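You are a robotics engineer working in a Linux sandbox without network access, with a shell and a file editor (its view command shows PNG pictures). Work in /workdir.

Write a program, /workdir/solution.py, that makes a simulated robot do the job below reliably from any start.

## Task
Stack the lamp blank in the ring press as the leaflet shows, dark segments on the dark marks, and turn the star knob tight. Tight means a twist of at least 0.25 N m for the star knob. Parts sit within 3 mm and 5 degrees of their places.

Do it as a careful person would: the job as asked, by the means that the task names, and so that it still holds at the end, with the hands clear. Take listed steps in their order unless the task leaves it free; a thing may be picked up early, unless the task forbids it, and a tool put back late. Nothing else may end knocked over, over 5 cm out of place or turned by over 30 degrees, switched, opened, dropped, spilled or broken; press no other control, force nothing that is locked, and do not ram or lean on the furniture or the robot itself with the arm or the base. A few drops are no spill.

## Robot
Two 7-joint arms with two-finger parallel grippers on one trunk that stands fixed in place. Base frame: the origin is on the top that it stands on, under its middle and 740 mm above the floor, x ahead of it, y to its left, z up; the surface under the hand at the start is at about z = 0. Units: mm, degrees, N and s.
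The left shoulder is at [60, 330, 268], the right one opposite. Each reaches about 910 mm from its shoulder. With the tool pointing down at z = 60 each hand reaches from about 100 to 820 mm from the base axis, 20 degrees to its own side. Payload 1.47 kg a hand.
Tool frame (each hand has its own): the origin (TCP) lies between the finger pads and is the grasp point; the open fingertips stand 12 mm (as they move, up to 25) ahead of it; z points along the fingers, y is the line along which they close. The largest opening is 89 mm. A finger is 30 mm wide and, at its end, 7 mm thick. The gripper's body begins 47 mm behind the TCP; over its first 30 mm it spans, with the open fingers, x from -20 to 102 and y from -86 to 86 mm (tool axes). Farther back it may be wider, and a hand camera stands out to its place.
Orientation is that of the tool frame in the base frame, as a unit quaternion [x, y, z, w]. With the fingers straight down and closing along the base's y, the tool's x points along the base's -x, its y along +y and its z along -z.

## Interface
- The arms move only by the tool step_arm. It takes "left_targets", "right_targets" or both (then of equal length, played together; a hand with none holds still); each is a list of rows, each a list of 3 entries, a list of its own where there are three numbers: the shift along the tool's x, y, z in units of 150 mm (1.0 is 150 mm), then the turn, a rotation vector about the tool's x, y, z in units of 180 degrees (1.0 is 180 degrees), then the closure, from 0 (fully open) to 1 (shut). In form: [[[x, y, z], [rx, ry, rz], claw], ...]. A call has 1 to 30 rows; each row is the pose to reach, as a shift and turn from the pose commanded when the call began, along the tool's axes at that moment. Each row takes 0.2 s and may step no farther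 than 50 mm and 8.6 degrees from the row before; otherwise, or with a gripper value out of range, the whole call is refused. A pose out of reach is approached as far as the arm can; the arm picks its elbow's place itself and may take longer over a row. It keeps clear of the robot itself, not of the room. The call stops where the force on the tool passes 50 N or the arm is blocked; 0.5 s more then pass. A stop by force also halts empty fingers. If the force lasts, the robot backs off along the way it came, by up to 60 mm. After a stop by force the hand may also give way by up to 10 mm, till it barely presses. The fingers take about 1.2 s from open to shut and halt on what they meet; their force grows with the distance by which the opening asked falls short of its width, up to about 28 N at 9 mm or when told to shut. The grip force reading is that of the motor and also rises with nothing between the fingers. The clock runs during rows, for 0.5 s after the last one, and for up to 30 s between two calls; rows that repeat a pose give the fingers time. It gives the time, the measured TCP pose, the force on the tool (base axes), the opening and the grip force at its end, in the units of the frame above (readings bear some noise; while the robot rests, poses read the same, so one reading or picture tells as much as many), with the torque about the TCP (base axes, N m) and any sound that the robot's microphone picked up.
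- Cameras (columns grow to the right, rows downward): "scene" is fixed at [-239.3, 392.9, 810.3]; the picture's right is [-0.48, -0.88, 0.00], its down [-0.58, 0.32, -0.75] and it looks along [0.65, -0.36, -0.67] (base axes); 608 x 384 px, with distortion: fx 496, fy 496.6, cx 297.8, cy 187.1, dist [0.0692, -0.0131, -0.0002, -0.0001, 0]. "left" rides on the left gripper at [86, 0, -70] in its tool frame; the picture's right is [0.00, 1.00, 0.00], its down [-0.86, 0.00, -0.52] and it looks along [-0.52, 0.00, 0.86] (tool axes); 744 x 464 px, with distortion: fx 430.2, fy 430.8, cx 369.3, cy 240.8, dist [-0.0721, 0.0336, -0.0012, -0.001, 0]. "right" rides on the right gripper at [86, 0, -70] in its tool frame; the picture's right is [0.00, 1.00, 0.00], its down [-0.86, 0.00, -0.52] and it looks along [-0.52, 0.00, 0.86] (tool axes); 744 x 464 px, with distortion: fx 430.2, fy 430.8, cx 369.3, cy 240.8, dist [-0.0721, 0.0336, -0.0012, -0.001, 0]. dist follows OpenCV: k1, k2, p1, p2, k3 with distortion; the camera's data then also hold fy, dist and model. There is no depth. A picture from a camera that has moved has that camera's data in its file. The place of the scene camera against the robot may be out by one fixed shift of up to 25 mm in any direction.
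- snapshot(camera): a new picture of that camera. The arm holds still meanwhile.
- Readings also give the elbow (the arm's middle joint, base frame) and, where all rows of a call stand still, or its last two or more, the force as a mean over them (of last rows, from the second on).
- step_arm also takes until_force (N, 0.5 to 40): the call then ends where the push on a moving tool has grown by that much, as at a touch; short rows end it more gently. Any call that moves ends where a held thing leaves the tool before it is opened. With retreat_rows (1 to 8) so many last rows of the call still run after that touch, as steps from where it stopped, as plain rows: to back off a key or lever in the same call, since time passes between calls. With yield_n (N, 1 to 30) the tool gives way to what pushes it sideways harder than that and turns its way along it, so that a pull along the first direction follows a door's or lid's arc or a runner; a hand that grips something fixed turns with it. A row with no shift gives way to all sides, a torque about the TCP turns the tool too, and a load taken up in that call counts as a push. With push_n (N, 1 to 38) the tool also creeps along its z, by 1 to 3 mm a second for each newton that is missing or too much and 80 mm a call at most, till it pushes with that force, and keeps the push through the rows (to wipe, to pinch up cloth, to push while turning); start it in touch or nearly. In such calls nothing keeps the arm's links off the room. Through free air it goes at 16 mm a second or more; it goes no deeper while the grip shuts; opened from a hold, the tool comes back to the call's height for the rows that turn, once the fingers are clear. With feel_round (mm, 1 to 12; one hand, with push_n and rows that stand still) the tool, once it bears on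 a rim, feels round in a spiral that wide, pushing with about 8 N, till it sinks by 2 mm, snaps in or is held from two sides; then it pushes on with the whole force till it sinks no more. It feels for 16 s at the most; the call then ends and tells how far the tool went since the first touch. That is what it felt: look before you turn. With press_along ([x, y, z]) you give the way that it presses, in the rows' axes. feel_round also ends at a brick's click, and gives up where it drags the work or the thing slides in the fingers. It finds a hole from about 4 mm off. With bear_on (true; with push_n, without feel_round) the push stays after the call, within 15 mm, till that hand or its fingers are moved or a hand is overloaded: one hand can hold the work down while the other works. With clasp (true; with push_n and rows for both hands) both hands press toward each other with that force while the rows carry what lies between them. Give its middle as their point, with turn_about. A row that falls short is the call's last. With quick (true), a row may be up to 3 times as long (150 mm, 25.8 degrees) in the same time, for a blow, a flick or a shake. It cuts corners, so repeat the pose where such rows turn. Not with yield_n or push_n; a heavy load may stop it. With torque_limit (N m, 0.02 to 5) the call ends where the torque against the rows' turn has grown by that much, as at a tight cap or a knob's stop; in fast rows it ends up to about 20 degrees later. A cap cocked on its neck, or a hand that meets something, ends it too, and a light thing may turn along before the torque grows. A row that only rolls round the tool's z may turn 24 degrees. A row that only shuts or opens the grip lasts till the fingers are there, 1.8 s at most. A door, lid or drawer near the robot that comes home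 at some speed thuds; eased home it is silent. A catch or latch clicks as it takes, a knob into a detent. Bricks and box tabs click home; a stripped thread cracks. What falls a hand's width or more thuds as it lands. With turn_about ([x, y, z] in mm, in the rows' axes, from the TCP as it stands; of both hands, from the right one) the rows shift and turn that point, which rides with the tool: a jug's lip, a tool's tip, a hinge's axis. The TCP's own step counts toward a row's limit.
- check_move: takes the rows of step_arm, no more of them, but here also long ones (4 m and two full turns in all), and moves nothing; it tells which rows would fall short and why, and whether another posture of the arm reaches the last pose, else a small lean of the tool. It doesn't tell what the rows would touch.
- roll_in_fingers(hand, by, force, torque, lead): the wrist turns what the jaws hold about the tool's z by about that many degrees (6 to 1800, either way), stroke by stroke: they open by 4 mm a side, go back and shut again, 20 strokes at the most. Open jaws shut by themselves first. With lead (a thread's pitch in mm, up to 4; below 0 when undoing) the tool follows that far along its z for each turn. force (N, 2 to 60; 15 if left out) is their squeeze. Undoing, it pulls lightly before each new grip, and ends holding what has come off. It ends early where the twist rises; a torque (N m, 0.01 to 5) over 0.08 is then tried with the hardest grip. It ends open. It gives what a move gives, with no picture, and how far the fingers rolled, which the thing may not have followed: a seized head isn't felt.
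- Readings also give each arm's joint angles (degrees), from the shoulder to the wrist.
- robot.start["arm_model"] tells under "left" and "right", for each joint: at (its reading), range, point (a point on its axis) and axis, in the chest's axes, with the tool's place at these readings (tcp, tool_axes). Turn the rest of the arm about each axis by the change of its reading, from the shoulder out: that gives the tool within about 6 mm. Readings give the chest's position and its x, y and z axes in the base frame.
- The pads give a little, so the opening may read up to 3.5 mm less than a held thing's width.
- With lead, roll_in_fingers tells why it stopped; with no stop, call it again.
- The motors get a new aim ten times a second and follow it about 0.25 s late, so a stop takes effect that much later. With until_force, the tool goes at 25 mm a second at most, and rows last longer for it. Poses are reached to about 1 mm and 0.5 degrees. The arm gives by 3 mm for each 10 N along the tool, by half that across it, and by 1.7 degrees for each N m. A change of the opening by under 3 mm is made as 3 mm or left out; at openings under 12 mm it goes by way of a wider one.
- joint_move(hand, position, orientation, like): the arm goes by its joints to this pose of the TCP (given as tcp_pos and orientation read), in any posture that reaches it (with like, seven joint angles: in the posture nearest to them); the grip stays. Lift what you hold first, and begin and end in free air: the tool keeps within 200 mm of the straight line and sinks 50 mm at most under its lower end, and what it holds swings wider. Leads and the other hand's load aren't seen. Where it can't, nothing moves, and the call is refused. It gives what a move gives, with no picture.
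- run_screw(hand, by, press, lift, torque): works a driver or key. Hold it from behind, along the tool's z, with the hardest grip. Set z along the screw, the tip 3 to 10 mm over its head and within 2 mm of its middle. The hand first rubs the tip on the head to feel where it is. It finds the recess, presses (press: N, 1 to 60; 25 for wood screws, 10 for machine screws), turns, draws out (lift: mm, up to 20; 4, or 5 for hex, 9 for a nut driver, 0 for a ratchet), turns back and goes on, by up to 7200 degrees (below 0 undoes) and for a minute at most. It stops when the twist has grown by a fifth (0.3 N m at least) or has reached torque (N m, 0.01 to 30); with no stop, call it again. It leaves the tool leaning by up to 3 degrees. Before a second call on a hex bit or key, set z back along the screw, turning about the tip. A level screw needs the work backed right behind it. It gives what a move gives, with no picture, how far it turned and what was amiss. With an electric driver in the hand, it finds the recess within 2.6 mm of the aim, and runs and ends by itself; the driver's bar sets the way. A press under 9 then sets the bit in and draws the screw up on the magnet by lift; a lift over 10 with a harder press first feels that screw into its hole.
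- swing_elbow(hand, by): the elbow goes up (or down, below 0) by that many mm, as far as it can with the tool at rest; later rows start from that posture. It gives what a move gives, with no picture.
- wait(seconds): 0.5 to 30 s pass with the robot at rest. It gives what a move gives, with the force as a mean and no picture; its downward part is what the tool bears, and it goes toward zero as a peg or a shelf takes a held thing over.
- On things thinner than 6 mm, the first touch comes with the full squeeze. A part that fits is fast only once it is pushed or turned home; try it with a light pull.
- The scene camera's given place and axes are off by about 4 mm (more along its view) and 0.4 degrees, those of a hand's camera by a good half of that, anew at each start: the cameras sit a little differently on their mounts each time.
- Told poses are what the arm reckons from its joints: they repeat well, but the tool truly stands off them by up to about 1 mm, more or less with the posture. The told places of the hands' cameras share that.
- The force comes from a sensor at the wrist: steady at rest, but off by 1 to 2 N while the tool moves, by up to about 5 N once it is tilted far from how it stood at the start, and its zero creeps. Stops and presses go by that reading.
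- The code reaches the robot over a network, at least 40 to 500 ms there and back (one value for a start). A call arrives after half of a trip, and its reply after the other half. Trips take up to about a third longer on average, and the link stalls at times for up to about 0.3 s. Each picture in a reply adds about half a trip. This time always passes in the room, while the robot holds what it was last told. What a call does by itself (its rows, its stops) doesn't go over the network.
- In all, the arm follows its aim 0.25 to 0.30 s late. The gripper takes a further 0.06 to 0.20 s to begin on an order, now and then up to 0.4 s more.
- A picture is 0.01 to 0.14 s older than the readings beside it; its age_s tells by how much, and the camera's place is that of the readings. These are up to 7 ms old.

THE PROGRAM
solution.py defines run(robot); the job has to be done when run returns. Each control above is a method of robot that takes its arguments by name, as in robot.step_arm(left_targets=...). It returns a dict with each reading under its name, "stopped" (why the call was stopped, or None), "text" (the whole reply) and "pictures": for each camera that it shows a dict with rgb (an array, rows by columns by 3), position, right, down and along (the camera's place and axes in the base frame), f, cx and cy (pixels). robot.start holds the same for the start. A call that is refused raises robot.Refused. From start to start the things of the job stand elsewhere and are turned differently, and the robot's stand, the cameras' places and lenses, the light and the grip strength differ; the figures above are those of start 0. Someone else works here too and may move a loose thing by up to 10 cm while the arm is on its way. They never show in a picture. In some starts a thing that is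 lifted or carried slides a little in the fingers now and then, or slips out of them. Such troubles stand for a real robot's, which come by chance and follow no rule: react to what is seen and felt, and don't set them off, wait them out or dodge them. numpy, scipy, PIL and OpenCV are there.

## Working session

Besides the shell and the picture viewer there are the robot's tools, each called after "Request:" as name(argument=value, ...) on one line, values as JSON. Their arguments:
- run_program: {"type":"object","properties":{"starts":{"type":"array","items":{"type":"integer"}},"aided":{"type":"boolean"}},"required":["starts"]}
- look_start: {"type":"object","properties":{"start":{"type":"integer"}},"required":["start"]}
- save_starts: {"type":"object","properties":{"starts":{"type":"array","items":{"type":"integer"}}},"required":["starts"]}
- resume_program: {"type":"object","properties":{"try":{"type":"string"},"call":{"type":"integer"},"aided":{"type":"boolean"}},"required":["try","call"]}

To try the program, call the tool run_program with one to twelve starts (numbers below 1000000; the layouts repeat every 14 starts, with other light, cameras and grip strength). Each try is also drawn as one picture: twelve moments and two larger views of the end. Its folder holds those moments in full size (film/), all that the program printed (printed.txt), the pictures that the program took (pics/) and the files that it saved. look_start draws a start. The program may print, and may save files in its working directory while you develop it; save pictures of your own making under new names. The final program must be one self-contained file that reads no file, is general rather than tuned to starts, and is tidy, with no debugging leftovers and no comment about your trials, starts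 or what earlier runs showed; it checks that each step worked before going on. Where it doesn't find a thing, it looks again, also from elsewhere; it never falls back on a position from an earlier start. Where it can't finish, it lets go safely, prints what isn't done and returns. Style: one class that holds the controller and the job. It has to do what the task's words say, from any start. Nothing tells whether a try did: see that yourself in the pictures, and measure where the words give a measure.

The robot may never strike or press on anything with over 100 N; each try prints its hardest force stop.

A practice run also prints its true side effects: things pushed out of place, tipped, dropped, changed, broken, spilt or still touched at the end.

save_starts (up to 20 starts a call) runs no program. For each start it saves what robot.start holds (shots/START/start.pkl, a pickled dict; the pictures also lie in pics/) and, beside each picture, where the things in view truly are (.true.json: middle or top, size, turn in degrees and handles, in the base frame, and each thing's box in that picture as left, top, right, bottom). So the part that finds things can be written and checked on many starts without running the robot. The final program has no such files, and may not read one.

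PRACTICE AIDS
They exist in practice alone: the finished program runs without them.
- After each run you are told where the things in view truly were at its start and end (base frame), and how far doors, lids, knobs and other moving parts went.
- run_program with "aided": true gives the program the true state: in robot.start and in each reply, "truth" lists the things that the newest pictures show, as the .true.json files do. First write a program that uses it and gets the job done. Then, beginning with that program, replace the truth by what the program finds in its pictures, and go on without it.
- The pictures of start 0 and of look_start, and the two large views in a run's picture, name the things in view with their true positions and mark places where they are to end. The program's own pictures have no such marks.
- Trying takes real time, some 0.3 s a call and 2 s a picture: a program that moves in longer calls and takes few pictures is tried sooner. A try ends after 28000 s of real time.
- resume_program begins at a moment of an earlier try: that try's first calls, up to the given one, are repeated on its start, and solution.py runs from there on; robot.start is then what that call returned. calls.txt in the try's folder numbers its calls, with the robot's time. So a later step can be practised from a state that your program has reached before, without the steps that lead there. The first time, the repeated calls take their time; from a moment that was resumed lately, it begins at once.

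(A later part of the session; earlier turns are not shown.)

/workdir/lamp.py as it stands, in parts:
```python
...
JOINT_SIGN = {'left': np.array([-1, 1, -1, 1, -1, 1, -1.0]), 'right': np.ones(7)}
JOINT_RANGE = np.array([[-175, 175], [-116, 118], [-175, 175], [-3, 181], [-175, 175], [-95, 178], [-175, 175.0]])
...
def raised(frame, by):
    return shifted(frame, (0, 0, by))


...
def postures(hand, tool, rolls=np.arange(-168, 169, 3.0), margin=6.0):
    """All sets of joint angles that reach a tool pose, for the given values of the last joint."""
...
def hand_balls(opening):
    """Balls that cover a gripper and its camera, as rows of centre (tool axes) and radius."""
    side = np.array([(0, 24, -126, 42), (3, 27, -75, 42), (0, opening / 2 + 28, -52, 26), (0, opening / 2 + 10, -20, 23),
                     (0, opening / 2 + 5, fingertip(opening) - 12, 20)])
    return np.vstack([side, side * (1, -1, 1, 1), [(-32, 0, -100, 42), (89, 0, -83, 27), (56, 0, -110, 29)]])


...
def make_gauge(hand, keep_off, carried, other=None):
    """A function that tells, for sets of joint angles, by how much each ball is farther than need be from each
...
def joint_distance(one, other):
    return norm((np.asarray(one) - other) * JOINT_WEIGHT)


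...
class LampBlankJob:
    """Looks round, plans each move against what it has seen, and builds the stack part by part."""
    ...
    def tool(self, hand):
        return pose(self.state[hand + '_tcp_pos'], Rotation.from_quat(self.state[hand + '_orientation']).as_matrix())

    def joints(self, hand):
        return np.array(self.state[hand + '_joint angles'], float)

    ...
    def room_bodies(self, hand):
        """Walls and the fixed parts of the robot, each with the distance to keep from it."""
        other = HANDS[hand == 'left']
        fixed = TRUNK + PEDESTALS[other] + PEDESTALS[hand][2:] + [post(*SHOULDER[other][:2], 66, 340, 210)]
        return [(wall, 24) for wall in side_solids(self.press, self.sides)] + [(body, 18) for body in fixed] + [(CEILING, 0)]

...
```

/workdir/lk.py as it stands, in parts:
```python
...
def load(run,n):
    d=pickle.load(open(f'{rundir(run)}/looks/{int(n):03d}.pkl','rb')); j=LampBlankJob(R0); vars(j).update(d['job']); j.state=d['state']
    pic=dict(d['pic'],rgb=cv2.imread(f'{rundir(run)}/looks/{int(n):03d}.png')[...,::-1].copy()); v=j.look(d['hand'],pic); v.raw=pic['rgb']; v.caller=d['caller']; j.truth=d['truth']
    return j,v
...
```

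```bash
cd /workdir; awk '/=== state .* stack 12/{f=1} f' runs/048_start148/log.txt | grep -v " joint " | cut -c1-250 | head -150
```

```text
=== state 417 stack 12 loose 2 unseen 314
 plan_transfer[[washer(355.0,100.4,-0.0 y0.0 t0.0)]] -> plan[right washer(355.0,100.4,-0.0 y0.0 t0.0) lean41 w36.0 play18 c32 spotNone] [6s]
pick(plan[right washer(355.0,100.4,-0.0 y0.0 t0.0) lean41 w36.0 play18 c32 spotNone]) real910
  #418 t780 step_ r 1  p[198.3 203.3 236.1] F[-0.9  0.3  0.6] M[-11. -14.  -8.] op54.0 g0.1  
  #420 look right by pick
  upd washer(355.6,99.7,-0.0 y0.0 t0.0) by 0.9 true [356.0, 100.0, 5.0] yaw-46 tilt0
  #421 t783 step_ r 1  p[357.2  95.4  71.1] F[-1.1  0.5  0.3] M[ -9. -14. -10.] op54.0 g0.0  
  #422 t786 step_ r 11 {'until_force': 6} p[357.9  93.6  30.4] F[-1.   0.   0.5] M[ -6. -13. -11.] op54.0 g0.0  
  #423 t787 step_ r 1  p[357.8  93.6  30.3] F[-0.9  0.   0.7] M[ -6. -14. -11.] op35.5 g27.4  
  #424 t789 step_ r 6  p[357.2  95.5  91.5] F[-0.7  0.3 -0.3] M[-8. -9. -7.] op35.5 g27.7  
  #425 look right by check_hold
 fit_hold change [ 0.  -0.2  0.  -0.  -0.  -0. ] world (355.1,101.5,61.2 y20.0 t0.4) true [356.0, 101.0, 66.0] yaw-46 tilt1
 pick -> True [12s]
put_in() real922
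 carry_to[None] -> [(195.1,210.1,205.5 y30.1 t0.0) (195.1,210.1,180.5 y30.1 t0.0) (195.1,210.1,140.0 y30.1 t0.0)] [5s]
  #428 t795 step_ r 2  p[198.8 204.7 210.2] F[-1.1  0.1  0. ] M[ -9. -16. -11.] op35.5 g28.2  
  #429 look right by check_hold
 fit_hold change [ 0.   0.1  0.   0.  -0.   0. ] world (195.5,210.2,179.9 y30.5 t0.0) true [196.0, 210.0, 184.0] yaw-35 tilt0
  #430 t798 step_ r 1  p[197.7 205.  198.6] F[-0.7  0.1  0.1] M[ -9. -13.  -7.] op35.5 g28.3  
  #431 t801 step_ r 14 {'until_force': 3} p[198.3 205.2 189.9] F[-1.2  0.2  0.3] M[-12. -18. -11.] op35.5 g27.8 STOP stopped in row 10 (right hand): the force on the tool changed by as much as was asked 
  #432 t820 step_ r 5 {'push_n': 8, 'feel_round': 4} p[196.9 205.6 168.5] F[0.  5.1 6.2] M[  5. -11.  -9.] op34.8 g28.0  the right tool went since the first touch: [-1.1, 0.5, -1.7]
 find_rod[(195.1,210.1,140.0 y30.1 t0.0) 5] -> True [90s]
  #433 t821 step_ r 2 {'until_force': 4.0} p[197.  205.6 168.5] F[-0.7  4.1  8.5] M[ 0.  0. -9.] op34.8 g27.8  
 touch_down[right (196.9,205.6,170.3 y121.6 t138.6)] -> -1.83 [5s]
 thread_on[(195.1,210.1,140.0 y30.1 t0.0)] -> True [94s]
  #434 t822 step_ r 1  p[197.  205.6 168.4] F[-0.7  0.1  0.4] M[ -7. -10.  -7.] op48.0 g0.0  
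  #435 t824 step_ r 4  p[196.8 203.3 203.9] F[-0.7 -0.2  0.8] M[ -6. -13.  -9.] op48.0 g0.0  
  #436 t825 step_ r 2  p[197.6 205.  235.9] F[-1.1  0.1  0.9] M[-10. -18. -10.] op48.0 g0.1  
 leave_seated[(195.1,210.1,140.0 y30.1 t0.0) 210.20 (198.3,204.3,235.9 y119.9 t138.9)] -> None [7s]
 put_in -> None [110s]
=== state 436 stack 13 loose 1 unseen 314
 plan_transfer[[star knob(419.8,545.0,0.0 y21.4 t0.0)]] -> plan[left star knob(419.8,545.0,0.0 y21.4 t0.0) lean0 w56.0 play18 c86 spotNone]
pick(plan[left star knob(419.8,545.0,0.0 y21.4 t0.0) lean0 w56.0 play18 c86 spotNone]) real1033
  #437 t828 step_ l 1  p[405.8 452.3 519.8] F[ 0.  -0.1  0.3] M[ 5.  2. -1.] op73.5 g0.1  
  #441 look left by pick
  upd star knob(421.3,545.3,-0.0 y21.7 t0.0) by 1.5 true [421.0, 545.0, 15.0] yaw142 tilt0
  #442 t835 step_ l 1  p[420.8 545.7  75.6] F[ 0.1 -0.4 -0.2] M[8. 4. 0.] op73.5 g0.1  
  #443 t838 step_ l 10 {'until_force': 6} p[421.2 545.6  35.4] F[ 0.1 -0.2  0.1] M[5. 3. 1.] op73.5 g0.0  
  #444 t840 step_ l 1  p[421.1 545.3  35.7] F[-0.1 -0.3 -0.1] M[6. 1. 0.] op55.5 g26.5  
  #445 t842 step_ l 6  p[422.1 545.8  98.1] F[ 0.1 -0.5 -0.7] M[11.  3. -1.] op55.5 g26.7  
  #446 look left by check_hold
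 fit_hold change [-0.4  0.2 -0.4  0.   0.   0. ] world (421.9,545.4,62.8 y-37.9 t0.6) true [422.0, 546.0, 77.0] yaw142 tilt1
 pick -> True [12s]
put_in() real1045
 carry_to[None] -> [(195.1,210.1,205.5 y-89.9 t0.0) (195.1,210.1,180.5 y-89.9 t0.0) (195.1,210.1,149.0 y-89.9 t0.0)] [15s]
  #455 t859 step_ l 2  p[195.9 210.1 215.6] F[ 0.  -0.1 -0.2] M[ 4.  1. -1.] op55.5 g27.5  
  #456 look left by check_hold
 fit_hold change [ 0.2 -0.2  0.2 -0.  -0.  -0. ] world (195.7,210.0,180.1 y-89.9 t0.0) true [196.0, 210.0, 195.0] yaw90 tilt0
  #457 t861 step_ l 1  p[195.8 210.3 215.4] F[-0.1  0.3 -0.2] M[-2.  1.  0.] op55.5 g27.2  
  #458 t862 step_ l 1  p[195.1 209.9 203.5] F[-0.3 -0.3 -0.5] M[ 7. -5.  0.] op55.5 g27.0  
  #459 t865 step_ l 13 {'until_force': 3} p[195.3 210.1 193.5] F[ 1.4 -1.5 -0.5] M[-2.  2. -2.] op55.5 g26.9 STOP stopped in row 10 (left hand): the force on the tool changed by as much as was asked 
 touch_down[left (195.2,210.2,192.0 y19.1 t180.0) 3] -> 1.50
  #460 t868 step_ l 11 {'push_n': 4} p[194.7 209.8 192.6] F[-3. -1.  2.] M[ 5. 22.  0.] op55.5 g26.5  
   NEAR -79 idx0 J[ 136.1 -116.6  -39.3  159.   -49.3  131.7  -72.8]
  #461 t869 step_ l 14 {'until_force': 4} p[194.7 209.9 192.6] F[ 0.  -1.4  3.3] M[ 53. -16.  -5.] op55.5 g26.6 STOP stopped in row 4 (left hand): the force on the tool changed by as much as was asked 
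   NEAR -63 idx0 J[ 130.9 -113.1  -40.6  159.7  -49.   127.4  -76.9]
 screw_on[(195.1,210.1,149.0 y-89.9 t0.0)] -> True [10s]
  #462 t871 step_ l 1  p[194.7 209.8 192.3] F[ 0.3 -0.1  0.2] M[ 4.  6. -1.] op67.5 g0.1  
   NEAR -62 idx0 J[ 130.9 -112.9  -40.7  159.7  -49.   127.3  -76.8]
  #463 t874 step_ l 9  p[194.8 209.5 192.6] F[0.4 0.  0.2] M[ 3.  7. -1.] op67.5 g0.0  
  #464 t875 step_ l 1  p[194.8 209.8 192.2] F[-0.1 -0.3  0. ] M[ 7.  0. -1.] op67.5 g0.1  
  #465 t877 step_ l 1  p[194.8 209.9 192.3] F[-0.3 -0.2  0.2] M[ 5. -2. -1.] op55.5 g26.9  
  #466 t880 step_ l 11 {'torque_limit': 0.15} p[195.2 209.8 191.5] F[ 1.3 -3.1  0.1] M[16. -4. -2.] op55.5 g27.0  
   NEAR -52 idx0 J[ 128.  -111.1  -41.4  160.2  -49.   125.  -109.4]
  #467 t882 step_ l 1  p[194.4 209.6 192.5] F[ 0.1 -0.2  0. ] M[7. 4. 0.] op67.5 g0.0  
   NEAR -50 idx0 J[ 128.1 -110.4  -41.3  160.   -48.6  124.7 -108.9]
  #468 t882 step_ l 11  p[194.3 209.9 192.4] F[ 0.1 -0.6  0.3] M[11.  3.  0.] op67.5 g0.0  left hand out of reach, approached as far as the arm can: row 1 (row 1: the arm would meet the robot's body; short by 0.0 mm and 14.0 degrees)
   NEAR -39 idx0 J[ 125.1 -108.3  -41.8  160.5  -48.1  122.2 -106.5]
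  #469 t883 step_ l 1  p[194.4 209.8 192.5] F[-0.1 -0.5  0.2] M[11.  1. -1.] op67.5 g0.0  
   NEAR -39 idx0 J[ 125.1 -108.3  -41.8  160.5  -48.2  122.2 -106.5]
  #470 t886 step_ l 1  p[194.5 210.  192.6] F[ 0.  -0.3  0.4] M[ 9.  1. -1.] op56.8 g27.4  
   NEAR -39 idx0 J[ 125.1 -108.2  -41.7  160.4  -48.1  122.2 -106.5]
   NEAR -76 idx0 J[ 135.4 -115.9  -39.6  159.   -49.3  131.1 -175.9]
  #472 t889 step_ l 1  p[195.3 210.3 192.1] F[ 0.2 -0.4 -0.2] M[10.  4.  0.] op68.5 g0.0  
   NEAR -76 idx0 J[ 135.4 -116.   -39.5  159.   -49.4  131.2 -176. ]
  #473 t890 step_ l 13  p[194.2 209.8 192.8] F[-0.3 -0.3  0.3] M[ 6. -3.  0.] op68.5 g0.1  left hand out of reach, approached as far as the arm can: row 4 (row 4: the arm would meet the robot's body; short by 0.0 mm and 21.0 degrees)
  #474 t891 step_ l 1  p[194.4 209.6 191.9] F[ 0.3 -0.2  0. ] M[6. 6. 0.] op68.5 g0.0  
  #475 t893 step_ l 1  p[195.3 209.8 192. ] F[ 0.  -0.2  0.6] M[ 6. -1.  0.] op57.2 g27.0  
   NEAR -76 idx0 J[ 135.9 -116.   -39.6  159.   -49.4  131.4 -175.5]
  #477 t896 step_ l 1  p[194.3 208.8 192.8] F[ 0.4 -0.2 -0.1] M[5. 7. 1.] op67.5 g0.1  
   NEAR -75 idx0 J[ 135.9 -115.7  -39.7  158.8  -49.2  131.  -175.2]
  #478 t898 step_ l 13  p[194.1 209.5 192.9] F[ 0.1 -0.3  0. ] M[7. 2. 0.] op67.5 g0.2  left hand out of reach, approached as far as the arm can: row 4 (row 4: the arm would meet the robot's body; short by 0.0 mm and 21.0 degrees)
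  #479 t899 step_ l 1  p[194.9 209.9 191.1] F[ 0.1 -0.3  0. ] M[8. 4. 1.] op67.5 g0.0  
   NEAR -22 idx0 J[ 120.9 -105.1  -42.6  161.1  -47.6  118.6 -124.7]
  #480 t901 step_ l 1  p[194.9 210.2 191.3] F[ 0.3 -0.5  0.3] M[10.  5.  1.] op57.2 g27.5  
   NEAR -22 idx0 J[ 120.9 -105.1  -42.5  161.1  -47.6  118.6 -124.7]
   NEAR -74 idx0 J[ 135.8 -115.8  -39.8  159.1  -49.6  131.3 -175.7]
  #482 t904 step_ l 1  p[195.  210.1 191. ] F[0.3 0.1 0.2] M[1. 6. 1.] op68.0 g0.2  
   NEAR -75 idx0 J[ 135.8 -115.9  -39.8  159.1  -49.6  131.4 -175.9]
  #483 t906 step_ l 13  p[193.5 208.7 192.1] F[ 0.3 -0.1  0.1] M[4. 6. 1.] op68.0 g0.1  left hand out of reach, approached as far as the arm can: row 4 (row 4: the arm would meet the robot's body; short by 0.0 mm and 21.0 degrees)
  #484 t907 step_ l 1  p[194.7 210.1 191.1] F[ 0.  -0.3  0.2] M[6. 3. 0.] op68.0 g0.0  
  #485 t909 step_ l 1  p[195.1 209.9 191.4] F[-0.3 -0.7  0.3] M[ 8. -1.  0.] op57.5 g27.3  
   NEAR -75 idx0 J[ 135.  -115.9  -40.   159.1  -49.5  130.8 -175.3]
  #487 t912 step_ l 1  p[195.  209.5 192.2] F[ 0.3  0.  -0.1] M[3. 6. 0.] op68.5 g0.1  
   NEAR -74 idx0 J[ 135.  -115.6  -39.8  159.   -49.3  130.7 -175.4]
  #488 t913 step_ l 13  p[194.4 209.3 191.6] F[ 0.2 -0.3  0. ] M[ 8.  3. -1.] op68.5 g0.0  left hand out of reach, approached as far as the arm can: row 4 (row 4: the arm would meet the robot's body; short by 0.0 mm and 21.0 degrees)
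   NEAR -12 idx0 J[ 119.1 -103.   -42.5  161.3  -47.   116.6 -125.2]
  #489 t914 step_ l 1  p[194.4 209.3 191.7] F[ 0.1 -0.4 -0.1] M[8. 2. 0.] op68.5 g0.0  
   NEAR -12 idx0 J[ 119.1 -103.   -42.5  161.3  -47.   116.6 -125.3]
  #490 t916 step_ l 1  p[195.  209.8 191.7] F[ 0.5 -0.4  0.5] M[11.  7.  0.] op57.5 g27.5  
   NEAR -13 idx0 J[ 118.8 -103.3  -42.4  161.4  -47.   116.6 -125.6]
   NEAR -75 idx0 J[ 135.8 -115.8  -39.6  159.1  -49.5  131.3 -175.6]
  #492 t919 step_ l 1  p[194.8 209.7 191.5] F[ 0.2 -0.9  0.3] M[16.  3.  1.] op68.5 g0.2  
   NEAR -75 idx0 J[ 135.8 -115.9  -39.7  159.   -49.5  131.2 -175.9]
  #493 t921 step_ l 13  p[193.9 209.1 192.3] F[ 0.1 -0.4  0.1] M[7. 3. 0.] op68.5 g0.0  left hand out of reach, approached as far as the arm can: row 4 (row 4: the arm would meet the robot's body; short by 0.0 mm and 20.0 degrees)
  #494 t922 step_ l 1  p[194.9 210.  191.4] F[ 0.4 -0.2  0.2] M[6. 7. 0.] op68.5 g0.0  
   NEAR -17 idx0 J[ 119.3 -104.   -42.4  161.4  -47.3  117.3 -125.2]
  #495 t924 step_ l 1  p[195.  209.8 191.4] F[-0.2  0.2  3. ] M[ 9. 10. -1.] op57.5 g27.2  
   NEAR -16 idx0 J[ 119.2 -103.9  -42.4  161.4  -47.3  117.2 -125.3]
   NEAR -75 idx0 J[ 135.7 -115.9  -39.7  159.1  -49.5  131.3 -175.4]
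  #497 t927 step_ l 1  p[195.  209.7 191.2] F[ 0.3 -0.1  0.3] M[5. 5. 0.] op68.5 g0.1  
   NEAR -75 idx0 J[ 135.7 -116.   -39.8  159.1  -49.5  131.3 -175.7]
  #498 t929 step_ l 13  p[194.5 208.6 191.6] F[ 0.3 -0.1  0.1] M[5. 6. 0.] op68.5 g0.1  left hand out of reach, approached as far as the arm can: row 4 (row 4: the arm would meet the robot's body; short by 0.0 mm and 21.0 degrees)
  #499 t930 step_ l 1  p[194.4 209.7 191.7] F[ 0.1 -0.4  0. ] M[9. 2. 1.] op68.5 g0.0  
  #500 t932 step_ l 1  p[194.7 209.9 192. ] F[3.5 3.5 0. ] M[ 20. -14.  -3.] op57.5 g27.3  
   NEAR -75 idx0 J[ 136.3 -115.8  -39.4  159.2  -49.5  131.6 -175.6]
  #502 t935 step_ l 1  p[194.8 210.  191.7] F[ 0.6  0.  -0.2] M[ 4. 10.  2.] op68.0 g0.0  
   NEAR -75 idx0 J[ 136.2 -115.8  -39.3  159.2  -49.5  131.6 -175.6]
  #503 t937 step_ l 13  p[194.2 208.5 192.5] F[ 0.3 -0.4  0. ] M[8. 4. 0.] op68.0 g0.2  left hand out of reach, approached as far as the arm can: row 4 (row 4: the arm would meet the robot's body; short by 0.0 mm and 21.0 degrees)
  #504 t938 step_ l 1  p[194.3 208.6 192.3] F[ 0.4 -0.7  0.1] M[12.  7.  0.] op68.0 g0.1  
  #505 t940 step_ l 1  p[195.1 209.3 192.8] F[5.4 1.1 1.7] M[  8. -14.   4.] op57.2 g26.8  
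   NEAR -75 idx0 J[ 136.9 -115.6  -39.3  158.9  -49.4  131.7 -175.2]
  #507 t943 step_ l 1  p[194.5 208.9 192.4] F[ 0.1  0.  -0.1] M[2. 2. 1.] op67.5 g0.0  
   NEAR -75 idx0 J[ 136.9 -115.7  -39.3  158.9  -49.4  131.7 -175.3]
  #508 t944 step_ l 13  p[192.4 207.8 192.6] F[0.2 0.  0.1] M[2. 5. 0.] op67.5 g0.1  left hand out of reach, approached as far as the arm can: row 4 (row 4: the arm would meet the robot's body; short by 0.0 mm and 21.0 degrees)
  #509 t945 step_ l 1  p[195.1 210.  190.5] F[ 0.1 -0.1  0.1] M[ 2.  3. -1.] op67.5 g0.0  
  #510 t947 step_ l 1  p[195.1 209.9 190.8] F[0.2 0.  0.5] M[ 3.  3. -1.] op56.8 g27.4  
   NEAR -75 idx0 J[ 135.5 -116.1  -39.9  159.2  -49.6  131.3 -175.6]
  #512 t951 step_ l 1  p[195.1 210.  190.6] F[ 0.5 -0.4 -0.1] M[8. 7. 1.] op67.5 g0.0  
   NEAR -75 idx0 J[ 135.4 -116.   -40.   159.2  -49.6  131.2 -175.8]
  #513 t952 step_ l 13  p[194.6 209.4 192. ] F[ 0.1 -0.2  0.5] M[4. 3. 0.] op67.5 g0.1  left hand out of reach, approached as far as the arm can: row 4 (row 4: the arm would meet the robot's body; short by 0.0 mm and 21.0 degrees)
  #514 t953 step_ l 1  p[194.5 209.1 191.4] F[-0.1 -0.4  0.4] M[8. 1. 1.] op67.5 g0.1  
  #515 t955 step_ l 1  p[195.1 209.5 191.6] F[ 0.  -0.5  0.4] M[11.  0.  1.] op56.0 g26.3  
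   NEAR -76 idx0 J[ 136.2 -116.   -39.5  159.1  -49.5  131.6 -175.6]
  #517 t958 step_ l 1  p[194.8 209.5 191.3] F[ 0.1 -0.4  0.2] M[9. 2. 0.] op68.0 g0.1  
   NEAR -76 idx0 J[ 136.2 -116.1  -39.6  159.1  -49.6  131.6 -175.8]
  #518 t960 step_ l 13  p[193.6 209.  191.9] F[ 0.2 -0.4 -0.1] M[8. 3. 1.] op68.0 g0.0  left hand out of reach, approached as far as the arm can: row 4 (row 4: the arm would meet the robot's body; short by 0.0 mm and 21.0 degrees)
  #519 t961 step_ l 1  p[195.3 209.2 189.7] F[ 0.  -0.6  0.1] M[10.  1.  0.] op68.0 g0.1  
  #520 t963 step_ l 1  p[195.4 209.2 189.9] F[ 0.1 -0.3  0.5] M[6. 2. 0.] op56.5 g26.4  
   NEAR -74 idx0 J[ 134.7 -115.9  -40.4  159.3  -49.8  130.6 -175.7]
  #522 t966 step_ l 1  p[194.9 209.2 190.7] F[ 0.1 -0.5 -0.4] M[10.  2.  0.] op68.0 g0.2  
   NEAR -73 idx0 J[ 134.7 -115.6  -40.2  159.2  -49.6  130.4 -175.5]
  #523 t968 step_ l 13  p[194.9 208.9 190.3] F[ 0.3 -0.1  0. ] M[5. 6. 0.] op68.0 g0.0  left hand out of reach, approached as far as the arm can: row 4 (row 4: the arm would meet the robot's body; short by 0.0 mm and 21.0 degrees)
   NEAR -11 idx0 J[ 118.9 -103.   -42.9  161.4  -47.3  116.4 -125.4]
  #524 t968 step_ l 1  p[195.  208.8 190.4] F[0.4 0.  0. ] M[3. 7. 1.] op68.0 g0.1  
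   NEAR -11 idx0 J[ 118.9 -103.1  -42.9  161.4  -47.3  116.5 -125.5]
  #525 t971 step_ l 1  p[195.3 209.4 190.7] F[3.7 0.4 0.1] M[ 3. -3. -1.] op56.8 g27.4  
   NEAR -12 idx0 J[ 118.7 -103.2  -42.6  161.5  -47.3  116.5 -125.5]
   NEAR -73 idx0 J[ 135.3 -115.7  -40.1  159.2  -49.6  130.9 -175.5]
  #527 t974 step_ l 1  p[194.7 209.4 190.4] F[ 0.5 -0.1  0. ] M[2. 7. 2.] op67.5 g0.0  
```

```bash
cd /workdir; cat > t49.py <<'EOF'
import sys,json,pickle,glob,re,numpy as np
from lamp import *
np.set_printoptions(precision=0,suppress=True,linewidth=200)
rows=[]
for d in sorted(glob.glob('runs/04[578]_*')+glob.glob('runs/049_*')):
    L=open(d+'/log.txt').read()
    if 'screw_on' not in L: continue
    head=L[:L.rindex(' screw_on')]
    n=int(re.findall(r'#(\d+) look \w+ by check_hold',head)[-1])
    D=pickle.load(open(f'{d}/looks/{n:03d}.pkl','rb')); j=LampBlankJob.__new__(LampBlankJob); vars(j).update(D['job']); j.state=D['state']
    h=D['hand']; q=j.joints(h); T=raised(j.tool(h),-26)
    near=postures(h,T); q=near[joint_distance(near,q).argmin()]
    Q=np.array([np.r_[q[:6],r] for r in range(-120,121,20)])
    g=make_gauge(h,j.room_bodies(h),hand_balls(68))(Q)
    tail=L[L.rindex(' screw_on'):]
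    short=tail.count('out of reach')
    room=np.minimum(q-JOINT_RANGE[:,0],JOINT_RANGE[:,1]-q)[:6].min()
    rows.append((int(d.split('start')[1])%14,d[5:],h[0],q*JOINT_SIGN[h],f'room{room:.0f} sweep{g[:,1:].min():.0f} idx{g[:,1:].min(0).argmin()+1} steady{g[:,0].min():.0f} short{short}',re.findall(r'NEAR (-\d+) idx(\d+)',tail)[:2]))
for r in sorted(rows,key=lambda r:r[:2]): print(*r)
EOF
python3 t49.py; grep -n "def postures" -A32 src/a_geo.py
```

```text
0 045_start112 l [ -34.    5.    0.  117.   -0.   58. -114.] room64 sweep134 idx716 steady302 short0 []
0 047_start126 l [ 71. -54. -84. 113. -55.  81. 123.] room62 sweep41 idx539 steady194 short0 []
0 048_start140 l [-26.   5.  -9. 117.   1.  57. 105.] room64 sweep136 idx716 steady305 short0 []
1 047_start127 r [ 92. -76. -35. 164. -34.  88.  93.] room17 sweep27 idx87 steady132 short0 []
1 048_start141 r [ 94. -76. -36. 164. -35.  89.  54.] room17 sweep27 idx87 steady127 short0 []
2 045_start114 l [-77. -35.  17. 153.  11.  61. -33.] room28 sweep95 idx521 steady285 short0 []
2 047_start128 l [-80. -36.  21. 154.  14.  61. 105.] room27 sweep95 idx521 steady285 short0 []
2 048_start142 l [-73. -34.  14. 153.   9.  61. 129.] room28 sweep96 idx521 steady288 short0 []
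3 045_start115 l [-36.  -2.  -2. 126.  -0.  56.  42.] room55 sweep134 idx716 steady312 short0 []
3 047_start129 l [-31.  -2.  -7. 126.  -0.  57. -57.] room55 sweep135 idx716 steady314 short0 []
3 048_start143 l [-48.  -2.  10. 126.   0.  56.  42.] room55 sweep132 idx716 steady314 short1 []
4 045_start116 l [ 70. -43. -89. 114. -46.  73. -42.] room67 sweep72 idx539 steady232 short0 []
4 047_start130 l [-28.   6.  -6. 117.   1.  57.  45.] room64 sweep135 idx716 steady305 short0 []
4 048_start144 r [ -11.   38.   70.   98.  -38.   71. -132.] room80 sweep62 idx429 steady237 short0 []
5 045_start117 l [-70.  -2.  30. 125.   4.  57.  78.] room56 sweep130 idx716 steady313 short0 []
5 047_start131 l [-43.  -2.   5. 126.  -0.  56. 102.] room55 sweep133 idx716 steady313 short0 []
6 045_start118 l [-10. -41. -17. 156. -10.  66.  51.] room25 sweep92 idx155 steady269 short0 []
6 047_start132 l [-11. -43. -15. 158. -11.  64.  93.] room23 sweep88 idx177 steady268 short0 []
6 048_start146 l [ -5. -43. -21. 158. -15.  65. 117.] room23 sweep82 idx155 steady265 short0 []
7 045_start119 r [ -46.   34.   93.  120.  -39.   66. -135.] room61 sweep129 idx155 steady261 short0 []
7 047_start133 r [-26.   5.  64. 121.  -6.  57.   0.] room60 sweep135 idx155 steady309 short0 []
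7 048_start147 r [-29.   5.  67. 121.  -6.  57.  60.] room60 sweep134 idx155 steady307 short0 []
8 045_start120 l [-93. -83.  37. 165.  36.  95.  66.] room16 sweep9 idx87 steady93 short0 []
8 047_start134 l [-92. -83.  36. 165.  36.  94. -33.] room16 sweep10 idx87 steady98 short1 []
8 048_start148 l [ -93.  -83.   37.  165.   37.   95. -114.] room16 sweep9 idx87 steady94 short38 [('-62', '0'), ('-52', '0')]
9 045_start121 l [-109.   43.   91.  114.  -45.   74. -102.] room66 sweep73 idx539 steady232 short0 []
9 047_start135 l [-110.   42.   90.  114.  -44.   72. -123.] room65 sweep75 idx385 steady238 short0 []
10 045_start122 l [  1.   7. -37. 117.   5.  58. -78.] room64 sweep141 idx715 steady305 short0 []
10 048_start136 l [ 39.  57. -97. 112.  57.  84. 126.] room61 sweep147 idx715 steady183 short0 []
11 045_start123 r [ 40.  18.   4. 101.  -2.  61. -75.] room80 sweep97 idx424 steady281 short0 []
11 048_start137 r [ 75.  21. -36. 100.  13.  63.  75.] room81 sweep91 idx419 steady274 short0 []
12 047_start124 l [  78.  -33. -111.  102.  -33.   69.   57.] room64 sweep88 idx345 steady251 short0 []
12 048_start138 l [  76.  -37. -106.  102.  -38.   71. -120.] room69 sweep87 idx345 steady241 short0 []
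13 047_start125 l [-109.   53.   95.  114.  -54.   80. -117.] room65 sweep44 idx539 steady201 short0 []
13 048_start139 l [-139.  -33.   94.  115.   36.   67.  -60.] room36 sweep125 idx346 steady260 short0 []
219:def postures(hand, tool, rolls=np.arange(-168, 169, 3.0), margin=6.0):
220-    """All sets of joint angles that reach a tool pose, for the given values of the last joint."""
221-    t7 = rolls * JOINT_SIGN[hand][6]
222-    r6 = tool[:3, :3] @ turn(2, -t7 - 180)
223-    back = np.einsum('nij,ni->nj', r6, SHOULDER[hand] - tool[:3, 3] + r6 @ HAND)
224-    upper, fore = norm(UPPER_ARM), norm(FOREARM)
225-    cosine = (norm(back) ** 2 - upper ** 2 - fore ** 2) / (2 * upper * fore)
226-    t7, r6, back, cosine = (a[np.abs(cosine) < 1] for a in (t7, r6, back, cosine))
227-    t4 = np.degrees(np.arccos(cosine) + np.arctan2(UPPER_ARM[0], UPPER_ARM[2]) - np.arctan2(FOREARM[0], FOREARM[2]))
228-    chord = -(FOREARM + turn(1, -t4) @ UPPER_ARM)
229-    cosine = chord[:, 2] / np.hypot(back[:, 0], back[:, 2])
230-    t7, r6, back, t4, chord, cosine = (np.concatenate([a[np.abs(cosine) < 1]] * 2)
231-                                       for a in (t7, r6, back, t4, chord, cosine))
232-    t6 = np.degrees(np.arccos(cosine) * np.repeat([1, -1], len(t7) // 2) - np.arctan2(back[:, 0], back[:, 2]))
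233-    t6 = wrap(t6 - 40) + 40
234-    back = np.einsum('nij,nj->ni', turn(1, t6), back)
235-    t5 = wrap(np.degrees(np.arctan2(0, chord[:, 0]) - np.arctan2(back[:, 1], back[:, 0])))
236-    r3 = r6 @ turn(1, -t6) @ turn(2, -t5) @ turn(1, -t4)
237-    t1 = np.degrees(np.arctan2(r3[:, 1, 2], r3[:, 0, 2]))
238-    t2 = np.degrees(np.arccos(np.clip(r3[:, 2, 2], -1, 1)))
239-    t3 = np.degrees(np.arctan2(r3[:, 2, 1], -r3[:, 2, 0]))
240-    joints = np.vstack([np.c_[t1, t2, t3, t4, t5, t6, t7],
241-                        np.c_[wrap(t1 + 180), -t2, wrap(t3 + 180), t4, t5, t6, t7]]) * JOINT_SIGN[hand]
242-    return joints[((joints > JOINT_RANGE[:, 0] + margin) & (joints < JOINT_RANGE[:, 1] - margin)).all(1)]
243-
244-
245-def fingertip(opening):
246-    """How far the fingertips stand ahead of the TCP."""
247-    return -30 + np.sqrt(55 ** 2 - (opening / 2 - 9) ** 2)
248-
249-
250-def finger_boxes(opening):
251-    """The two fingers and their linkages as boxes (low corner, high corner) in tool axes."""
```

```bash
cd /workdir; awk '/leave_seated.*149.0/{f=1} f' runs/048_start143/log.txt | cut -c1-230 | head -70; grep -n "find_card\|move_card" runs/048_start143/log.txt runs/047_start129/log.txt runs/045_start115/log.txt | cut -c1-250
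```

```text
 leave_seated[(409.3,55.3,149.0 y159.9 t0.0) 214.70 (408.8,56.3,240.6 y-80.0 t179.8)] -> None [126s]
 put_in -> None [146s]
  #489 t938 step_ l 1  p[409.4  56.4 240.4] F[-1.2  0.   0.9] M[ -3. -17.   1.] op49.6 g0.0  
  #490 t940 joint l  dq5 p[482.9  27.4 226.5] F[-1.6  0.   1.3] M[ -1. -21.   4.] op49.6 g0.1  
  #491 t942 joint l  dq1 p[620.1 -14.6 183.4] F[-1.7 -0.3  1.1] M[  7. -16.  13.] op49.6 g0.1  
  #492 t944 joint l  dq4 p[742.7  17.2 184.4] F[-1.7 -0.4  0.3] M[ 3. -8. 18.] op49.6 g0.0  
  #493 t946 joint l  dq3 p[791.9   2.8 179.1] F[-1.7 -0.4  0.2] M[ 2. -8. 22.] op49.6 g0.1  
  #494 t947 joint l  dq1 p[796.4  -0.5 176. ] F[-1.6  0.1 -0.1] M[-1. -9. 18.] op49.6 g0.0  
  #495 t951 step_ l 18 {'until_force': 5} p[837.8 -49.  145.8] F[-1.7 -0.4  0.2] M[ 2. -6. 21.] op49.6 g0.1  
  #496 t953 step_ l 1  p[838.  -48.5 145.4] F[-1.5 -0.5  0.2] M[-1.  1. 21.] op3.1 g19.6  
  #497 t956 step_ l 13  p[837.9 -47.8 207.7] F[-1.5 -0.4 -2.3] M[58.  0. 20.] op3.1 g19.2  
  #498 t959 joint r  dq5 p[ 513.1 -290.   368.3] F[ 0.6 -0.5 -0.9] M[5. 5. 3.] op47.9 g0.0  
  #499 t960 joint r  dq1 p[ 392.9 -210.2  451.1] F[ 0.4 -0.5 -1. ] M[4. 4. 1.] op47.9 g0.1  
  #500 t963 joint l  dq4 p[796.3  44.9 212.6] F[-1.5 -0.1 -2.2] M[54.  5. 19.] op3.1 g19.3  
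  #501 t965 joint l  dq5 p[715.8 107.4 212.3] F[-1.6 -0.2 -2.3] M[55.  3. 21.] op3.1 g19.5  
  #502 t966 joint l  dq3 p[623.6 150.7 218.8] F[-1.7  0.1 -0.8] M[ 18. -27.  29.] op3.1 g20.0  
  #503 t970 step_ l 14 {'until_force': 8.0} p[622.5 150.5 166.8] F[-2.   0.6  1.3] M[-61. -69.  25.] op6.8 g21.0  
  #504 t974 step_ l 16 {'until_force': 4.0} p[622.7 151.  147.7] F[-2.2  1.2  1.4] M[-59. -68.  29.] op8.8 g20.8  
 touch_down[left (623.4,149.8,155.7 y49.2 t119.1)] -> -7.99 [7s]
  #505 t976 step_ l 1  p[623.  151.1 148.8] F[-1.5 -0.3  0.4] M[ 4. -7. 21.] op50.3 g0.1  left hand out of reach, approached as far as the arm can: row 1 (row 1: the arm can't take that pose from this posture; short by 0.0 mm and 
  #506 t978 step_ l 6  p[590.6 202.6 178.6] F[-1.7 -0.4  0.6] M[ 7. -6. 23.] op50.3 g0.1  
  #507 t981 joint l  dq1 p[655.8 207.4 219.5] F[-1.5 -0.4  0.6] M[ 8. -9. 20.] op50.3 g0.1  
  #508 t983 joint l  dq0 p[637.1 135.  429.3] F[-1.3 -0.4  0.6] M[ 8. -8. 17.] op50.3 g0.0  
  #509 look left by look_from
  #510 t985 joint l  dq1 p[640.9 135.4 429.4] F[-1.6 -0.3  0.9] M[ 11. -11.  21.] op50.3 g0.0  
  #511 look left by look_from
 find_card 2 (577.0,-30.5,17.6 y-176.8 t5.5) was (527.9,-40.6,14.6 y174.9 t5.2) [696.2 -18.1  85.9] true [696.0, -44.0, 76.0] yaw-85 tilt99
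 move_card[[[(529.0,-40.9,21.0 y175.0 t5.1) 0]]] -> False [41s]
  #512 t988 step_ l 1  p[640.7 135.3 429.2] F[-1.5 -0.2  0.8] M[ 10. -10.  20.] op50.3 g0.2  
  #513 t989 joint l  dq1 p[667.1 212.4 255.5] F[-1.5 -0.3  0.4] M[ 4. -5. 21.] op50.3 g0.2  
  #514 t991 joint l  dq1 p[608.9 242.8 158. ] F[-1.7 -0.2  0.4] M[ 4.  0. 26.] op50.3 g0.0  
  #515 t996 step_ l 18 {'until_force': 5} p[637.8 180.6 140.4] F[-1.5 -0.3  0.4] M[ 4.  0. 23.] op50.3 g0.1  
  #516 t997 step_ l 1  p[637.9 180.6 140.4] F[-1.6 -0.7  0.4] M[ 25. -36.  19.] op4.1 g20.7  
  #517 t1001 step_ l 13  p[637.5 180.7 202.8] F[-1.6 -0.7 -1.6] M[ 25. -12.  15.] op4.1 g19.7  
  #518 t1002 joint l  dq2 p[623.3 150.  217.7] F[-1.6  0.1 -0.9] M[ 24. -24.  33.] op3.1 g19.0  
  #519 t1005 step_ l 13 {'until_force': 8.0} p[623.3 149.9 166.9] F[-2.   0.2 -0.3] M[ -2. -30.  16.] op4.1 g20.2  
  #520 t1009 step_ l 17 {'until_force': 4.0} p[623.9 150.7 152.7] F[-1.6 -0.1  1.1] M[ -5. -18.  30.] op4.1 g20.1 STOP stopped in row 16 (left hand): the force on the tool changed by as much as was asked 
 touch_down[left (623.4,149.8,155.7 y31.3 t108.6)] -> -2.99 [7s]
  #521 t1011 step_ l 1  p[623.5 150.4 152.4] F[-1.6 -0.4  0.4] M[ 3. -3. 25.] op50.0 g0.1  
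  #522 t1013 step_ l 6  p[604.4 214.3 174.6] F[-1.5 -0.4  0.5] M[ 6. -3. 23.] op50.0 g0.0  
  #523 t1015 joint l  dq1 p[655.2 199.  263.9] F[-1.5 -0.2  0.5] M[ 4. -7. 22.] op50.0 g0.1  
  #524 t1017 joint l  dq1 p[638.3 135.7 432.1] F[-1.4 -0.5  0.7] M[11. -9. 18.] op50.0 g0.0  
  #525 look left by look_from
  #526 t1019 joint l  dq1 p[658.7 135.1 432. ] F[-1.6  0.   0.8] M[  8. -13.  21.] op50.0 g0.0  
  #527 look left by look_from
 find_card 2 None was (529.0,-40.0,18.4 y175.0 t5.4) None 
 move_card[[[(529.0,-40.9,21.0 y175.0 t5.1) 0]]] -> True [27s]
 return_card[] -> True [68s]
END stack 14 real 1188s
runs/048_start143/log.txt:15: find_card 8 (509.0,-40.9,21.0 y175.0 t5.1) was None [630.6 -50.9  85.4] true [633.0, -52.0, 87.0] yaw-95 tilt104
runs/048_start143/log.txt:52: find_card 2 (799.9,-254.3,1.5 y-171.2 t0.4) was (773.1,-249.3,3.7 y-179.0 t1.5) [ 914.  -236.9   77. ] true [916.0, -238.0, 76.0] yaw-81 tilt99
runs/048_start143/log.txt:53: move_card[list288] -> False [137s]
runs/048_start143/log.txt:74: find_card 2 (784.6,-247.7,1.3 y-176.8 t0.4) was (772.8,-248.3,6.2 y-179.1 t1.1) [ 899.9 -241.6   76.8] true [902.0, -243.0, 76.0] yaw-87 tilt99
runs/048_start143/log.txt:75: move_card[list288] -> True [58s]
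runs/048_start143/log.txt:779: find_card 2 (577.0,-30.5,17.6 y-176.8 t5.5) was (527.9,-40.6,14.6 y174.9 t5.2) [696.2 -18.1  85.9] true [696.0, -44.0, 76.0] yaw-85 tilt99
runs/048_start143/log.txt:780: move_card[[[(529.0,-40.9,21.0 y175.0 t5.1) 0]]] -> False [41s]
runs/048_start143/log.txt:798: find_card 2 None was (529.0,-40.0,18.4 y175.0 t5.4) None 
runs/048_start143/log.txt:799: move_card[[[(529.0,-40.9,21.0 y175.0 t5.1) 0]]] -> True [27s]
runs/047_start129/log.txt:15: find_card 8 (510.2,-41.0,21.6 y174.5 t4.9) was None [631.5 -52.   86.5] true [633.0, -52.0, 87.0] yaw-95 tilt104
runs/047_start129/log.txt:57: find_card 2 (773.8,-248.7,-2.7 y-179.2 t1.0) was (768.7,-248.1,0.8 y179.8 t0.7) [ 889.2 -245.9   72.8] true [889.0, -246.0, 76.0] yaw-89 tilt99
runs/047_start129/log.txt:58: move_card[list300] -> True [122s]
runs/047_start129/log.txt:794: find_card 2 (531.7,-41.9,16.5 y174.6 t3.6) was (530.0,-42.1,19.9 y174.4 t4.8) [651.3 -53.4  84.2] true [653.0, -53.0, 84.0] yaw-95 tilt103
runs/047_start129/log.txt:795: move_card[[[(530.2,-41.0,21.6 y174.5 t4.9) 0]]] -> True [43s]
runs/045_start115/log.txt:15: find_card 8 (509.4,-41.8,23.5 y174.5 t5.2) was None [631.  -53.1  87.7] true [633.0, -52.0, 87.0] yaw-95 tilt104
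runs/045_start115/log.txt:56: find_card 2 (772.1,-247.5,0.5 y-179.4 t0.6) was (768.2,-248.2,1.3 y179.8 t0.7) [ 887.2 -246.7   76.4] true [889.0, -246.0, 76.0] yaw-89 tilt99
runs/045_start115/log.txt:57: move_card[list290] -> True [115s]
runs/045_start115/log.txt:804: find_card 2 (535.1,-37.0,16.3 y173.2 t3.5) was (530.2,-41.0,22.1 y174.4 t4.8) [654.4 -51.4  84.1] true [655.0, -51.0, 84.0] yaw-96 tilt103
runs/045_start115/log.txt:805: move_card[[[(529.4,-41.8,23.5 y174.5 t5.2) 0]]] -> True [47s]
```

```bash
cd /workdir; python3 - <<'EOF'
import cv2,glob,numpy as np
d='runs/048_start143/'
ims=[cv2.imread(d+f'looks/{n}.png') for n in (509,511,525,527)]
cv2.imwrite('pics/a.png',np.vstack([np.hstack(ims[:2]),np.hstack(ims[2:])]))
print(sorted(glob.glob(d+'film/*')))
EOF
```

```text
['runs/048_start143/film/00_0s.png', 'runs/048_start143/film/01_62s.png', 'runs/048_start143/film/02_86s.png', 'runs/048_start143/film/03_144s.png', 'runs/048_start143/film/04_182s.png', 'runs/048_start143/film/05_260s.png', 'runs/048_start143/film/06_323s.png', 'runs/048_start143/film/07_450s.png', 'runs/048_start143/film/08_555s.png', 'runs/048_start143/film/09_761s.png', 'runs/048_start143/film/10_892s.png', 'runs/048_start143/film/11_1019s.png']
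```

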